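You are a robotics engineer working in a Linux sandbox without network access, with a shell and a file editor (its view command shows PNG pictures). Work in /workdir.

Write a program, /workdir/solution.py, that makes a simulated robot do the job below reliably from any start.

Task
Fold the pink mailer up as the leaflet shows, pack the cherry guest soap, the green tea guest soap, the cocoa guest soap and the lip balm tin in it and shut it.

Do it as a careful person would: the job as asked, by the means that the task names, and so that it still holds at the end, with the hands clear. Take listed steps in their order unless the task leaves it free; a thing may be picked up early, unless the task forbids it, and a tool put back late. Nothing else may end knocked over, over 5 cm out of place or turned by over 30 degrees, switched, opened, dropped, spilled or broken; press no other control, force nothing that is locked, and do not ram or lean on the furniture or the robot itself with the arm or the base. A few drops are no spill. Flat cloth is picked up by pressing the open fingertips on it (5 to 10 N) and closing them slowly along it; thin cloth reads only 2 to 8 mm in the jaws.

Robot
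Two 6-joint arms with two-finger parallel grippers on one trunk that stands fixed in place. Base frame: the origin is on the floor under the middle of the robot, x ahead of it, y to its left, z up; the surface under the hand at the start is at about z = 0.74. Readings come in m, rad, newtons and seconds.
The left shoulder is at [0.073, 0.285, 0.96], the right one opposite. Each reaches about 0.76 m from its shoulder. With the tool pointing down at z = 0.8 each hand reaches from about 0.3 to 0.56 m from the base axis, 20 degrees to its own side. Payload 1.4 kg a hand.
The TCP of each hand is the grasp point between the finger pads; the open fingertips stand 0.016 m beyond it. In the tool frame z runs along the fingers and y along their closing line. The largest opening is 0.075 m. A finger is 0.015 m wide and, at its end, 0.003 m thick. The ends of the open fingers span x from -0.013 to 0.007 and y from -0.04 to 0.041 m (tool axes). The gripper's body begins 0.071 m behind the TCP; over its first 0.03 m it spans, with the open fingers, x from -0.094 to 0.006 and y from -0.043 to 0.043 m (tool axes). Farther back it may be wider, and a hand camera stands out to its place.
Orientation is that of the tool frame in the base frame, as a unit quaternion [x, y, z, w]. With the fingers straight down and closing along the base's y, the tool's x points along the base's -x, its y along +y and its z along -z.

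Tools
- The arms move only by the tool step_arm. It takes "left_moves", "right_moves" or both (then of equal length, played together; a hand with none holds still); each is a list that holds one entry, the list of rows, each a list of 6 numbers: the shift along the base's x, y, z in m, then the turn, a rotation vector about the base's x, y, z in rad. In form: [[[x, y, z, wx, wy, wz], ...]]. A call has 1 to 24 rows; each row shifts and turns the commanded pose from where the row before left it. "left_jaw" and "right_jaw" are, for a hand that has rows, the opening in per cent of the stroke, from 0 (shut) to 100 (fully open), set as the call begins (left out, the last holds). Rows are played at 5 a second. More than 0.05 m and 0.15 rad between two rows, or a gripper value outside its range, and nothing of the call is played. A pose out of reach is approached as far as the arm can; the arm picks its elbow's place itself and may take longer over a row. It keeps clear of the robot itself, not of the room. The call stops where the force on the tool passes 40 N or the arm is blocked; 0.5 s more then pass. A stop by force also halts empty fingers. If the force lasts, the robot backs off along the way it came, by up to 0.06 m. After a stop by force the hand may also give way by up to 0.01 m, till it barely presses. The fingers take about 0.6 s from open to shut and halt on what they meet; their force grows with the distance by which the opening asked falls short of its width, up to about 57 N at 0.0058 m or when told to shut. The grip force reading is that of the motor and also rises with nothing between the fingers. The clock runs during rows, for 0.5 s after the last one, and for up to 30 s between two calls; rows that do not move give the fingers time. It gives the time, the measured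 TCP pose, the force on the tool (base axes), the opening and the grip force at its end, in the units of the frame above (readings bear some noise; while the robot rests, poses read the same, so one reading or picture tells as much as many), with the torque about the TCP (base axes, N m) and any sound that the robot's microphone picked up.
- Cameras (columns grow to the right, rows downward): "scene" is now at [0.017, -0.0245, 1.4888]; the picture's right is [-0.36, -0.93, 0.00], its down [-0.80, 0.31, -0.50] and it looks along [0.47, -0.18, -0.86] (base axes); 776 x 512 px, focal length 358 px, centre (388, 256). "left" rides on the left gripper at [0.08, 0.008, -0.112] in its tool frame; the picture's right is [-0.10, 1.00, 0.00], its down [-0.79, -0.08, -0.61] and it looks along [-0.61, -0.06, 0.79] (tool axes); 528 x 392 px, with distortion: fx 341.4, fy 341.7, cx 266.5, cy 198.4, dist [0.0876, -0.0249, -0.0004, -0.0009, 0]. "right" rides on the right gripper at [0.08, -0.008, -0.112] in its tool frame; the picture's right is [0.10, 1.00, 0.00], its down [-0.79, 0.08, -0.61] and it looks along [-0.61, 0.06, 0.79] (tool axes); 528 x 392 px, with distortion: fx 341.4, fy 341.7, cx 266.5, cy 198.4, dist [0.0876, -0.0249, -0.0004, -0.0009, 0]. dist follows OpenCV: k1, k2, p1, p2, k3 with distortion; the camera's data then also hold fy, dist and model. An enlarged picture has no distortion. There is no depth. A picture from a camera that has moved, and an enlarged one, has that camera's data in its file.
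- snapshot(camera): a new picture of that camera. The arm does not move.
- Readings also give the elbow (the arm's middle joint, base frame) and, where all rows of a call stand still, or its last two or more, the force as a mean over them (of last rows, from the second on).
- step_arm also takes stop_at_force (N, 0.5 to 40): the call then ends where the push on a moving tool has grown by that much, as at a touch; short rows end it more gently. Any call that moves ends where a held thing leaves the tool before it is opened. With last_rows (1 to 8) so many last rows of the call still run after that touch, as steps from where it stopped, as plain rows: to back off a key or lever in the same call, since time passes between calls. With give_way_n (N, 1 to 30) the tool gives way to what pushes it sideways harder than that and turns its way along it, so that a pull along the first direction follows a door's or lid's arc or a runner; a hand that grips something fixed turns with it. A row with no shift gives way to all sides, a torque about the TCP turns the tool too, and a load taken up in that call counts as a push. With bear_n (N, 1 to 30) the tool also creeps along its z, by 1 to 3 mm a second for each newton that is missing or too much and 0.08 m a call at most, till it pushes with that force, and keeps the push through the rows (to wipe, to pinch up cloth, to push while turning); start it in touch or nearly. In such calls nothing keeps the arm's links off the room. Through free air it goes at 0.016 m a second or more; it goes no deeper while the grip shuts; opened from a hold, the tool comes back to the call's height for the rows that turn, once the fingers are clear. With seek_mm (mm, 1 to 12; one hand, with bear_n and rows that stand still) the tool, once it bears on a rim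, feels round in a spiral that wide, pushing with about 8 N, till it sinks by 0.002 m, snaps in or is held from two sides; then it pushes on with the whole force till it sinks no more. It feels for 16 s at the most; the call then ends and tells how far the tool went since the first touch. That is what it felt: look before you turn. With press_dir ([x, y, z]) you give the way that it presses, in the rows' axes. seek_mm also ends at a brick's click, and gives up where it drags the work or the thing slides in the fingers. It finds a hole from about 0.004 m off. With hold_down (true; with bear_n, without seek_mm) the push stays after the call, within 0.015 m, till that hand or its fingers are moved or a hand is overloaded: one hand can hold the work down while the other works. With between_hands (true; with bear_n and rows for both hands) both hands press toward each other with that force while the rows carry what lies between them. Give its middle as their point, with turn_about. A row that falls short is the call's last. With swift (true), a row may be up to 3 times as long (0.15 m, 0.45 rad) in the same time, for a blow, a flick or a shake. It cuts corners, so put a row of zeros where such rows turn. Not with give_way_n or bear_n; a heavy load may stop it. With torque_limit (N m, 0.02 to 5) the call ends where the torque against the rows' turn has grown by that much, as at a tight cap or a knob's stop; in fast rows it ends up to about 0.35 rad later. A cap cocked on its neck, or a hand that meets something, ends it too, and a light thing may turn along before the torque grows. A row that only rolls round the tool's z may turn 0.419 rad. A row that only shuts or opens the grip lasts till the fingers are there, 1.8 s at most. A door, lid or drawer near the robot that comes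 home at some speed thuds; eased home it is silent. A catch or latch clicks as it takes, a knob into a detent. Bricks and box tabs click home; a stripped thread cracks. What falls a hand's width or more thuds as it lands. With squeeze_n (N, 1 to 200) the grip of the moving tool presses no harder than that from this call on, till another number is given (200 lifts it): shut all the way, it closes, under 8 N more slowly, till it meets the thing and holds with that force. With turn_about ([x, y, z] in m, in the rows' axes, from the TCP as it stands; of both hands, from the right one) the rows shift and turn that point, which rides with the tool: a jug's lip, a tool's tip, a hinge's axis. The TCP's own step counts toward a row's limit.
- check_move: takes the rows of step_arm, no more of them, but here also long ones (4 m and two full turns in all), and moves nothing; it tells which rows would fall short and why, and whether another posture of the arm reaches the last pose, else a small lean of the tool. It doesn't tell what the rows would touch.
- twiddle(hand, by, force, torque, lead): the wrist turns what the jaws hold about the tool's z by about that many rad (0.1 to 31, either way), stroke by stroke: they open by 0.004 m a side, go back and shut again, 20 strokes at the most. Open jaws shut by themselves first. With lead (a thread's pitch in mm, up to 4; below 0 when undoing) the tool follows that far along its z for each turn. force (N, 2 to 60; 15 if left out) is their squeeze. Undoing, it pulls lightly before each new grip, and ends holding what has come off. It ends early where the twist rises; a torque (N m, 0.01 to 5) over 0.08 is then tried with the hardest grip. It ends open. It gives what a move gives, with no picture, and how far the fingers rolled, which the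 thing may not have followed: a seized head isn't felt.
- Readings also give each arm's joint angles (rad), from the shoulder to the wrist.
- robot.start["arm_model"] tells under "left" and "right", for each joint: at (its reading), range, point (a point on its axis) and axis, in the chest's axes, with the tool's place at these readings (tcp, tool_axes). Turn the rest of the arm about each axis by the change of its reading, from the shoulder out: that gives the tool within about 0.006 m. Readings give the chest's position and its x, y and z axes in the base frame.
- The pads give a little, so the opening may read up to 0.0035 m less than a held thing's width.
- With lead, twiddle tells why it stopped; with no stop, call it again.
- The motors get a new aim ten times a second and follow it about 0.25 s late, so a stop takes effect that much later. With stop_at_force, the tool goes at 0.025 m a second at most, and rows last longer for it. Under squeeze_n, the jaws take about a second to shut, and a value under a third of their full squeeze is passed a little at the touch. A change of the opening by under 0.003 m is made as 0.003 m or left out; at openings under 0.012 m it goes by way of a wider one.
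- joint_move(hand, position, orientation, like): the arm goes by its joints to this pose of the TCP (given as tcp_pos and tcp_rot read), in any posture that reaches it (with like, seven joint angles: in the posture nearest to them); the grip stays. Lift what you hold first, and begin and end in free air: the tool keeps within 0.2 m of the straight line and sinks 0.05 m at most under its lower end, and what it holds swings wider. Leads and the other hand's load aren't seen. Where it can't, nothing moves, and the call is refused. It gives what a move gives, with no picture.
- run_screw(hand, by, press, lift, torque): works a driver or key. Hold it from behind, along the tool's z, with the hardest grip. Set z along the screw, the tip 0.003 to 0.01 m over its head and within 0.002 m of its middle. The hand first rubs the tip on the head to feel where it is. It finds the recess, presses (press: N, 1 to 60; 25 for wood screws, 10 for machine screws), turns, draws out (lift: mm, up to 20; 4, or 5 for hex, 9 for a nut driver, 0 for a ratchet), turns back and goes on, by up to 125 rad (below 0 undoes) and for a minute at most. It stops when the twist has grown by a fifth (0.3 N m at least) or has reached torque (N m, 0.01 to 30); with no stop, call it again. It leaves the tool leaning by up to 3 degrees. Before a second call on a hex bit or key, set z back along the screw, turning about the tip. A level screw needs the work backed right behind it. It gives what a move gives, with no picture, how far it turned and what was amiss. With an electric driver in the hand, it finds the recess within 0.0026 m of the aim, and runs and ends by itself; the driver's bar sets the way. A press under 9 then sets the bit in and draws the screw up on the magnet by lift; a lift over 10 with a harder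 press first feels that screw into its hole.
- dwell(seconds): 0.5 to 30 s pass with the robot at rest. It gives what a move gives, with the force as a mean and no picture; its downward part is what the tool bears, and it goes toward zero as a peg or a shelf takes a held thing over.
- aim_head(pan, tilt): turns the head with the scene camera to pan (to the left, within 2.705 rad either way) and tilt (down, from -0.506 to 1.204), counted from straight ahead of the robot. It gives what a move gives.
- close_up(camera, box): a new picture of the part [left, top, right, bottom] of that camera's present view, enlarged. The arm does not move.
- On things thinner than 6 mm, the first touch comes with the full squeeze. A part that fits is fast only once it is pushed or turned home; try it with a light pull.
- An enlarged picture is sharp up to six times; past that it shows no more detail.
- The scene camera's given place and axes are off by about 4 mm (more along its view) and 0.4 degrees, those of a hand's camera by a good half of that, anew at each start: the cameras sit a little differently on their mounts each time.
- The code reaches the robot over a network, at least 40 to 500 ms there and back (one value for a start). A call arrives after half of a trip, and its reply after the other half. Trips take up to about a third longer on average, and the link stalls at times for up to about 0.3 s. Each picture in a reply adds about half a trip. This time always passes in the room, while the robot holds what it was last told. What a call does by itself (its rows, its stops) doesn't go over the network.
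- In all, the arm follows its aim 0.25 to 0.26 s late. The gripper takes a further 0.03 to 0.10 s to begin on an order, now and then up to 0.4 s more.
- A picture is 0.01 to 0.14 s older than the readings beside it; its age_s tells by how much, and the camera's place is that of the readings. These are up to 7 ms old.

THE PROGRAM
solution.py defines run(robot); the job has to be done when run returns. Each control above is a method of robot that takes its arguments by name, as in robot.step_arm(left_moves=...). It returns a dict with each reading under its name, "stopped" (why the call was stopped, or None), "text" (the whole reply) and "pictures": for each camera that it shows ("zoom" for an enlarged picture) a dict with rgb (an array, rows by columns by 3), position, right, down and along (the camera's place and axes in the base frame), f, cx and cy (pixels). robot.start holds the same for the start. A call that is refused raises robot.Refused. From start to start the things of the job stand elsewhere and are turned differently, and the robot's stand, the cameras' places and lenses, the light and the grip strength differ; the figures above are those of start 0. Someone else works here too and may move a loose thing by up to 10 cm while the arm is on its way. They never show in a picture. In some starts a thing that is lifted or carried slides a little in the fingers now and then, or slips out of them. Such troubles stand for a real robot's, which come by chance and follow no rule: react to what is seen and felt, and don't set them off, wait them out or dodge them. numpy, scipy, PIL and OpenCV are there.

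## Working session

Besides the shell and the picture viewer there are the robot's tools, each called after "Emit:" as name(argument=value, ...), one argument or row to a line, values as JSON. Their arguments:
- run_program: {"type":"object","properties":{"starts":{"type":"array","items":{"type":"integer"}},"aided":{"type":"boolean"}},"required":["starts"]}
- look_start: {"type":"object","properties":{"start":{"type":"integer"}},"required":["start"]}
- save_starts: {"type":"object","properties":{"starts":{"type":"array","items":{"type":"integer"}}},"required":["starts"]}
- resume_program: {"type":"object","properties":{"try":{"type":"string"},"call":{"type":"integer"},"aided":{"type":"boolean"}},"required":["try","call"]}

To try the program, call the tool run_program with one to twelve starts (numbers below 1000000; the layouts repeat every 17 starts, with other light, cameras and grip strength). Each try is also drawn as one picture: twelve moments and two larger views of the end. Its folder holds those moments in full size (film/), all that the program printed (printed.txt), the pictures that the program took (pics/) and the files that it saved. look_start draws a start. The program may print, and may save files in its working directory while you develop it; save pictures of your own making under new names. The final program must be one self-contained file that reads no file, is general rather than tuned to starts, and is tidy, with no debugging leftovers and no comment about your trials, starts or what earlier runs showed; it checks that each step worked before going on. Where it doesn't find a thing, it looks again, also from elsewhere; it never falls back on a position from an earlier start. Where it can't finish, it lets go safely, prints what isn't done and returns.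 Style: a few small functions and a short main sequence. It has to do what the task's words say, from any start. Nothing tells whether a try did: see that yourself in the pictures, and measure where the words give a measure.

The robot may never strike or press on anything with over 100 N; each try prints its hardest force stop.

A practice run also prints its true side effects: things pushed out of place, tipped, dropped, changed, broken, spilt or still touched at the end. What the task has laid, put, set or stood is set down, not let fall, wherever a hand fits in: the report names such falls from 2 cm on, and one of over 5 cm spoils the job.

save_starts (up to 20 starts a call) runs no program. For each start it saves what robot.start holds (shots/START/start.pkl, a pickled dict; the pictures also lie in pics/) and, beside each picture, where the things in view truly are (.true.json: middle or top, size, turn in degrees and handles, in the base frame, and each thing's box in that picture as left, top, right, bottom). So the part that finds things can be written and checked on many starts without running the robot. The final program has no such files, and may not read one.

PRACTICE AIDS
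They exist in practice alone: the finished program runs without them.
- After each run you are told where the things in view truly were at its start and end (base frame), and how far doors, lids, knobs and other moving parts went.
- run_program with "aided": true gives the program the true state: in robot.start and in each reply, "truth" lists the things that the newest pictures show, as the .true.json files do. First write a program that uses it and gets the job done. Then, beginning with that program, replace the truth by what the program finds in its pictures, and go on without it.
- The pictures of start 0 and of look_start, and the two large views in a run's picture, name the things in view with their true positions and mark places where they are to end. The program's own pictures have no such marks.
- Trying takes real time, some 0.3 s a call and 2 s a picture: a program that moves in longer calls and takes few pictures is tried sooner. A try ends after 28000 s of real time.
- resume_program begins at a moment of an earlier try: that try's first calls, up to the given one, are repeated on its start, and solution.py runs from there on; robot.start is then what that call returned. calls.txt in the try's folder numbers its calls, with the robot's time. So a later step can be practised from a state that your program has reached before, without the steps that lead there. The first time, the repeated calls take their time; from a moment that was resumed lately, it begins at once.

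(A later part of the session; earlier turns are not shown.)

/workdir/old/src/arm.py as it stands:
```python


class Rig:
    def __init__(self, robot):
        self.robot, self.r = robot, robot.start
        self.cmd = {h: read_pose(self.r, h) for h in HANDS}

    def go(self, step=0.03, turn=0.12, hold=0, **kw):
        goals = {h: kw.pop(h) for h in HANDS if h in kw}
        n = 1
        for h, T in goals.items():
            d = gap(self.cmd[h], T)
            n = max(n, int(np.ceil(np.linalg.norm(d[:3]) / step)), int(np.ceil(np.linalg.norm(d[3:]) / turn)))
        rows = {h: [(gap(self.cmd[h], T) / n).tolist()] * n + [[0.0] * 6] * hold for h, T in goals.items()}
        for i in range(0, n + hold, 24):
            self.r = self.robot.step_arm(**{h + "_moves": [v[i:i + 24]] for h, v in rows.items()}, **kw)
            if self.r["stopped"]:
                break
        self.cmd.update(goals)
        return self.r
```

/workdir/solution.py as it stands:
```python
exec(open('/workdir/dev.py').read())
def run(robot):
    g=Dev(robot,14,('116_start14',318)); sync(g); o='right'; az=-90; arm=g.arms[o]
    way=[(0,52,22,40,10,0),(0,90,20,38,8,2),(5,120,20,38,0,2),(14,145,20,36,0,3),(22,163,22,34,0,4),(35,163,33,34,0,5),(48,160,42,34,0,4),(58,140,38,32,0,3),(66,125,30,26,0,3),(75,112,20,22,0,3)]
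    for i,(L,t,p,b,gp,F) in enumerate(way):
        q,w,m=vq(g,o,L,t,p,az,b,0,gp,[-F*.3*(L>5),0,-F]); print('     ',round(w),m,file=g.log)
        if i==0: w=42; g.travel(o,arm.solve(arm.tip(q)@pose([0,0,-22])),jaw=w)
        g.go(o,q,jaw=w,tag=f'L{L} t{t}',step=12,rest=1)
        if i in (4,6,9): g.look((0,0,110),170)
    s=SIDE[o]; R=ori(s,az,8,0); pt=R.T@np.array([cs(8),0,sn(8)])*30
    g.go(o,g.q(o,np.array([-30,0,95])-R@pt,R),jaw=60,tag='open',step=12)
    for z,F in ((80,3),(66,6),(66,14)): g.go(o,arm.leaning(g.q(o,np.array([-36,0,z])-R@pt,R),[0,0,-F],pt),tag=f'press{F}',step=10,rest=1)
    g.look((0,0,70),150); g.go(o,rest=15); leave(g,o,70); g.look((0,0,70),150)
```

```bash
cd /workdir && for r in 101 102 106; do echo "== $r"; cat runs/${r}_start14/solution.py; grep -v '^    ' runs/${r}_start14/log.txt | cut -c1-135 | sed 's/M(\[.*//' ; done
```

```text
== 101
exec(open('/workdir/dev.py').read())
def run(robot):
    g=Dev(robot,14,('100_start14',173)); h='left'; o='right'; arm=g.arms[o]; s=SIDE[o]; sync(g)
    g.snap(); sync(g)
    up={'floor':g.M@about([0,-s*103,0],rot(X,s*13))}
    G=choose_grip(g,h,'F',[grip((-100,v),a,f) for v in (30,45) for a in (-40,-30,-20,-10,0,10,20) for f in (1,-1)],[{},up],other=False,cost=0)
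    take(g,h,'F',G); G=held(g,h); F=g.angles['front']
    g.go(h,*carry(g,h,'F',G,[{'F':F}],F=[0,0,-10]),tag='press')
    for end,sg in (('front',-1),('back',1)):
        n=f'{o} {end} ear'; e0=g.angles[n]
        ks=[key(g,n,(sg*(64+hh),s*(99.8+r)),{n:e},back=bk) for e,hh,r,bk in ((e0,28,44,10),(e0,28,44,0),(85,28,42,0),(115,30,40,0),(140,32,38,0))]
        qs,c=sweep(g,o,ks,other=True)
        g.travel(o,arm.solve(arm.tip(qs[0])@pose([0,0,-35])),jaw=0); g.go(o,qs[0])
        g.go(o,*[arm.leaning(q,k['n']*2) for q,k in zip(qs[2:],ks[2:])],step=20,tag=end)
        g.go(o,*qs[-2:1:-1],arm.solve(pose([0,0,45])@arm.tip(qs[2])@pose([0,0,-25])),tag='off')
    g.look((0,-100,50),150)
    c=o[0]
    g.go(h,*carry(g,h,'F',G,[up],F=[0,0,-3],T=[s*100,0,0]),tag='roll')
    n=c+'i'; al=(c+'o',c+'t'); cost=lambda R:abs(R[:,0,1])*1.5
    ks=[key(g,n,(-20,s*v),{**flap(o,a,3)},al,cost) for a,v in ((17,210),(25,212),(35,212),(55,208),(75,205))]
    qs,_=sweep(g,o,ks,other=True,skip=(c+'fe',c+'be'))
    g.angles['floor']=up['floor']; g.travel(o,arm.solve(arm.tip(qs[0])@pose([0,0,-45])),jaw=0); del g.angles['floor']; g.go(o,qs[0])
    g.go(h,*carry(g,h,'F',G,[{}],F=[0,0,-12]),step=15,tag='down')
    for q,k in zip(qs[1:],ks[1:]):
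        g.play({h:carry(g,h,'F',G,[{'F':F}],F=-k['n']@g.M[:3,:3]*[1,1,0]*1.5+[0,0,-12]),o:[arm.leaning(q,k['n']*1.5)]},step=15,tag='up')
    g.look((0,-100,50),150)
174 snap   
   grip left F [-100.   30.] ang -40 flip 1 cost 0.0 [ 38.5 146.   48.1  25.2  99. ]
175  l[-65.   62.1  83.8] P[ 0.5 -1.2 -1.8] w40.0/0 
176  l[-64.4  30.1  45.5] P[ 0.7 -1.3 -2.8] w40.0/0 
177 grip l[-65.7  30.4  44. ] P[ 0.8 -1.3 -2.6] w2.5/59  
178 press l[-67.4  31.4  41.7] P[-0.   0.1 -9.3] w2.5/59  
   sweep right cost 1.4 0.5s 
179  r[ -44.4 -160.3   57.8] P[-0.1 -2.   2.4] 
180  r[ -40.4 -138.6   32.8] P[ 0.5  2.2 -1.8] 
181 front r[-38.5 -75.2  35.6] P[-0.5  3.7 -2.4] rfe=144.6
182 off r[ -31.6 -124.5   90. ] P[-1.  -5.9  5. ] rfe=72.7
   sweep right cost 1.9 0.5s 
183  r[  27.8 -166.3   48.6] P[ 0.7 -0.9  1.9] 
184  r[  36.2 -141.7   30.8] P[ 1.9  2.9 -0.9] 
185 back r[ 36.9 -73.4  37.7] P[1.1 0.9 0.3] rbe=139.7 ro=13.6 B=90.2
186 off r[  14.2 -126.6   84.5] P[-1.7 -3.5  2. ] rbe=80.3
187 look  
188 roll l[-64.9  41.2  56.5] P[-0.4  0.9  0.4] w2.5/59 F=86.9 
   sweep right cost 5.9 0.3s 
189  r[ -22.9 -242.7   50.3] P[-1.3 -3.1  2. ] ri=-1 rt=-1.3 ro=7.1 
190  r[ -18.9 -210.7   23.5] P[-0.2 -0.1 -0.1] 
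191 down l[-69.6  31.4  41.6] P[  0.1   0.2 -12.6] w2.5/60 ri=3.4 rt=3.8 lo=89.5 ro=18.4 rbe=72.8 
192 up l[-68.8  30.8  42.1] P[  0.7  -1.5 -14.2] w2.5/59 r[ -20.  -203.8   39.5] P[-1.2 -1.8  2.8] ri=8.6 rt=9.5 ro=19.6
193 up l[-69.7  30.8  42.1] P[  0.7  -1.6 -14. ] w2.5/59 r[ -18.7 -194.5   60.2] P[-0.8  0.1  1.3] ri=12.4 F=85.7 rt=13.9 ro=24.3 rfe=7
194 up l[-70.2  30.7  41.8] P[  0.6  -1.6 -13.5] w2.5/59 r[ -18.6 -165.7   85.4] P[-0.2  2.6  0.1] ri=13.2 F=85.2 rt=45.9 ro=27.9 rfe=7
195 up l[-69.7  30.6  41.8] P[  0.5  -1.8 -13.5] w2.5/58 r[ -20.4 -128.1  100.8] P[-0.1  1.9 -1.6] ri=5.5 F=85.9 rt=44.3 rfe=84.6 ro=55
196 look  
== 102
exec(open('/workdir/dev.py').read())
def run(robot):
    g=Dev(robot,14,('101_start14',196)); h='left'; o='right'; arm=g.arms[o]; s=SIDE[o]; sync(g); G=held(g,h); F=g.angles['front']
    P=lambda *k,**kw:rollq(g,o,*k,**kw)
    def S(): T=inv(g.M)@arm.tip(); print('        ',[g.seen.get(o+' '+k) for k in ('outer','top','inner')],'palm',apply(T,[6,0,-87]),'pitch',np.degrees(np.arccos(-T[2,2])).round(1),file=g.log)
    H=lambda f=0,N=11:carry(g,h,'F',G,[{'F':F}],F=[0,s*f,-N])
    g.go(o,*glide(g,o,P(10,150,90,0,40,20,0)),tag='turn'); S()
    g.go(o,P(10,135,55,0,40,15,0)); g.go(o,P(10,106,52,0,40,15,0,(-3,0)),step=12,tag='wall'); S()
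    g.go(o,P(10,112,100,0,45,10,0,(-1,0)),step=15); S()
    g.go(o,P(10,112,102,0,45,5,75),jaw=75); S(); g.look((0,-60,70),170)
    for v,z,f in ((92,103,(-3,-1)),(73,90,(-2,-3)),(62,80,(-1,-4)),(54,65,(0,-3)),(54,50,(0,-2))):
        g.play({o:[P(20,v,z,0,48,0,75,f)],h:H(-f[0])},step=10); S()
    g.look((0,-60,70),170)
    for v,z,w in ((60,38,66),(64,31,56),(70,26,44),(77,23,33),(77,23,33)):
        g.go(o,P(24,v,z,0,50,0,w,chk=False)+(arm.aim-arm.q),jaw=w,step=8); S()
    sync(g)
    g.go(o,P(22,95,21,0,50,0,10,chk=False)+(arm.aim-arm.q)*.5,jaw=12,step=6,rest=3,tag='near'); S()
    g.go(o,arm.q,jaw=0,rest=4,tag='shut'); S()
    T0=arm.tip()
    for Fp,Ft in ((14,4),(24,9),(34,14),(44,20),(54,27),(64,35)):
        q=arm.solve(about(T0[:3,3],rot(g.M[:3,1],-3))@T0)
        g.go(o,arm.leaning(q,[0,0,-Fp],[6,0,-87])+arm.leaning(q,[0,0,Ft])-q,step=4,turn=.03,rest=1,tag=f'N{Fp}'); S()
        if g.angles[o+' top']>87: break
    g.go(o,arm.q); g.go(o,jaw=30,rest=3,tag='open')
    g.go(o,arm.solve(pose([0,0,70])@arm.tip()),tag='up'); g.snap()
197 turn r[   9.  -152.3   87.7] P[ 3.3  2.5 -5. ] ri=3 rt=35.2 ro=48.5 rfe=83.4 rbe=83.8 
198  r[  10.3 -148.5   56. ] P[ 4.5  4.8 -8.8] ri=4.5 rt=51.7 ro=46 
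199 wall r[ 22.2 -96.2  72. ] P[  7.1   8.3 -14.7] rt=43.4 ri=1.5 F=86.8 ro=87.4 rbe=89.3 rfe=89.3 
200  r[   7.7 -109.2   97. ] P[-1.7 -0.7  3.7] rt=31.8 ro=72.7 rfe=87.6 rbe=87.6 
201  r[  11.8 -144.   100.6] P[ 3.2  0.7 -4.9] w75.0/0 rt=33.4 ro=73.7
202 look  ro=73.2
203  r[  14.3 -120.4  102.5] P[0.1 0.5 1.1] w74.8/0 l[-67.   33.7  42.5] P[  0.4  -4.2 -11.7] w2.5/58 ri=2.7 rt=37.4 ro=83.5 rfe=88.8
204  r[  13.  -108.1   85.8] P[ 0.1  0.4 -0.8] w74.8/0 l[-66.9  34.   42.2] P[  0.2  -3.1 -11.4] w2.5/59 rt=52.2 ri=6.2 ro=90.4 rfe=90 
205  r[  13.3 -104.3   74.4] P[-1.5 -0.2 -0. ] w75.0/0 l[-66.8  34.4  41.8] P[  0.2  -2.1 -11.3] w2.5/59 rt=71.9 ri=9.6
206  r[ 15.  -94.5  62.3] P[ 0.5 -0.5 -2.2] w75.0/0 l[-67.1  35.3  41.5] P[  0.2  -1.2 -11.3] w2.5/59 rt=94.3 ro=86.7 rfe=89.2 rbe=89.2
207  r[ 21.5 -84.5  56. ] P[ 1.5 -0.7 -3.9] w75.0/0 l[-67.1  35.3  41.5] P[  0.2  -1.2 -11.3] w2.5/59 rt=93.5 ri=14.7 ro=86
208 look  
209  r[ 27.  -86.1  40.7] P[ 0.3 -1.6 -2.1] w66.1/1 rt=89.6 ri=37.5 ro=87.2
210  r[ 25.2 -91.2  31.5] P[-0.1 -1.8 -2. ] w56.3/1 ro=88.7 ri=44.6 rt=98 
211  r[ 23.7 -92.1  28.1] P[ 1.3 -1.5 -4.1] w44.4/1 ri=52.9 
212  r[ 21.6 -93.1  21.3] P[ 3.6 -1.1 -7. ] w33.4/1 ri=62.8 
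213  r[ 21.8 -93.2  20.9] P[ 3.7 -1.4 -7.2] w33.6/1  
214 near r[ 19.4 -99.9  21.2] P[ 4.  -0.4 -6. ] w13.3/10 ri=104.3 ro=90.1 rbe=89.7 rt=70.2 rfe=89.7 
215 shut r[ 18.5 -99.8  21.5] P[ 1.4  0.2 -2.2] w8.5/36 ri=111.2 rt=68.8
216 N14 r[  17.3 -100.6   23.6] P[ 2.7  0.  -5.5] w8.5/35 F=88.3 
217 N24 r[  17.2 -101.1   24. ] P[ 3.8 -0.4 -8.1] w8.5/36 F=88.7
218 N34 r[  17.6 -102.2   24.3] P[ 4.  -0.8 -9. ] w8.5/35 ri=110.7 rt=69.3 
219 N44 r[  17.9 -103.    24.8] P[  4.8  -1.2 -10.1] w8.7/35 ri=110 rt=70 
220 N54 r[  18.1 -103.2   25.3] P[  5.8  -1.6 -10.2] w8.7/36 ri=108.8 rt=71.3 F=89.3
221 N64 r[  18.2 -103.4   25.9] P[  7.7  -1.8 -11. ] w8.9/36 ri=105.7 rt=74.5 
222  r[ 17.5 -99.8  26.6] P[ 1.4 -0.3 -1.5] w8.9/36 ri=105.3 rt=74.9 F=89.7
223 open r[ 18.1 -99.6  27.2] P[ 0.9 -0.3 -0.9] w29.8/0 ri=102.4 rt=76.7 
224 up r[  16.5 -102.    89.5] P[-2.4 -0.4  2.4] w29.8/0 
225 snap  
== 106
exec(open('/workdir/dev.py').read())
def run(robot):
    g=Dev(robot,14,('103_start14',211)); h='left'; o='right'; arm=g.arms[o]; s=SIDE[o]; sync(g); G=held(g,h); F=g.angles['front']
    P=lambda *k,**kw:rollq(g,o,*k,chk=False,**kw)
    def S(): T=inv(g.M)@arm.tip(); print('        ',[g.seen.get(o+' '+k) for k in ('outer','top','inner')],'palm',apply(T,[6,0,-87]),'pitch',np.degrees(np.arccos(-T[2,2])).round(1),g.reply[o+'_force'],file=g.log)
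    g.go(o,P(42,91,23,0,50,0,18)+(arm.aim-arm.q)*.5,jaw=18,step=6,rest=1,tag='near'); S()
    for n in (7,9,12,15,9):
        g.go(o,jaw=18,rest=3); g.go(o,arm.q,jaw=0,rest=8,squeeze_n=n,tag=f'S{n}'); S()
    T0=arm.tip()
    for Fp,Ft in ((15,3),(25,6),(35,10),(45,15)):
        q=arm.solve(about(T0[:3,3],rot(g.M[:3,1],-2))@T0)
        g.go(o,arm.leaning(q,[0,0,-Fp],[6,0,-87])+arm.leaning(q,[0,0,Ft])-q,step=4,turn=.03,rest=1,tag=f'N{Fp}'); S()
        if g.angles[o+' top']>87: break
    g.go(o,arm.q); g.go(o,jaw=30,rest=3,tag='open',squeeze_n=200)
    g.go(o,arm.solve(pose([0,0,70])@arm.tip()),tag='up'); g.snap(); sync(g)
    drop(g,h); park(g,o); park(g,h); g.look((0,0,90),200)
212 near r[ 43.  -96.6  22.8] P[ 1.3 -0.5 -3.1] w19.6/11 ri=86.4 ro=89.8 rt=80.7 
213  r[ 43.2 -97.   22.9] P[ 1.1 -0.5 -2.7] w19.6/11 
214 S7 r[ 42.6 -95.6  23.1] P[ 1.   0.  -1.5] w19.3/10 ri=87.2 rt=80.2 
215  r[ 42.6 -95.6  23.1] P[ 1.   0.  -1.5] w19.3/9 
216 S9 r[ 42.4 -95.1  23. ] P[ 0.  -0.1  0.3] w19.2/9 ri=87.9 rt=79.8
217  r[ 42.3 -95.2  23. ] P[ 0.1 -0.1  0.2] w19.2/9 
218 S12 r[ 42.3 -95.3  23. ] P[-0.1 -0.   0.1] w19.1/8 ri=88.4
219  r[ 42.3 -95.3  23. ] P[-0.1 -0.   0.1] w19.1/8 
220 S15 r[ 42.4 -95.4  23.2] P[ 0.3  0.1 -0.8] w18.0/12 rbe=89.9 ri=92.3 ro=90.3 rt=76.4 rfe=89.9
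221  r[ 42.4 -98.3  23.1] P[ 0.2  0.5 -0.7] w18.0/0 ri=109.3 rt=69.5 
222 S9 r[ 42.  -99.2  22.5] P[ 0.8  0.4 -0.8] w9.2/8 rt=70.5
223 N15 r[  41.4 -100.7   21.6] P[-0.2 -0.6 -3.9] w9.5/8 ro=89.8 ri=100.1 rt=80.2 [heard: click, click]
224 N25 r[  41.3 -101.4   21.2] P[ 0.4 -1.1 -7.8] w9.5/8 ri=97.4 rt=82.9 F=87.3
225 N35 r[  41.1 -102.7   20.2] P[  0.6  -1.5 -10.1] w9.5/8 ri=93 rt=87.4 
226  r[  43.3 -101.    22.4] P[-0.4 -0.1  0.2] w9.5/8  
227 open r[  43.9 -101.    22.8] P[-0.9 -0.2  0.6] w30.4/0 ri=92 F=87.8 rfe=89.5 
228 up r[  43.7 -100.4   87.9] P[-0.6 -0.1  0.7] w30.4/0 F=88.2 
229 snap  
230  l[-66.4  30.9  44.1] P[ 0.3 -0.5 -1.4] w2.5/59 
231  l[-66.5  30.7  44.1] P[ 0.2 -0.3 -1.2] w29.5/0 F=88.7 
232 let go l[-70.5  64.8  76.8] P[-0.5  1.5  3.6] w29.5/0 
233  r[  -8.8 -258.9  175.9] P[0.1 0.5 3.7] w30.4/0 lbe=89.6 B=89.1
234  l[-214.6  370.3  175.1] P[-0.3  0.2  2.5] w29.5/0 
235 look  
```

```bash
cd /workdir && ls && wc src/*.py dev.py
```

```text
G.pkl
G2.pkl
cal_1.pkl
cal_14.pkl
calfit.py
caltest.py
dev.py
exp.py
fitbody.py
fitcol.py
fitcol2.py
geo.py
last.sh
mont.py
offcal.py
old
pics
runs
shots
solution.py
src
start0
stiff.py
stiff2.py
stiff3.py
t.py
tab.py
topview.py
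   55   204  1400 src/a_math.py
  122   967  6024 src/b_arm.py
   54   472  3301 src/c_card.py
  113   743  5896 src/e_rig.py
  464  1682 32605 dev.py
  808  4068 49226 total
```

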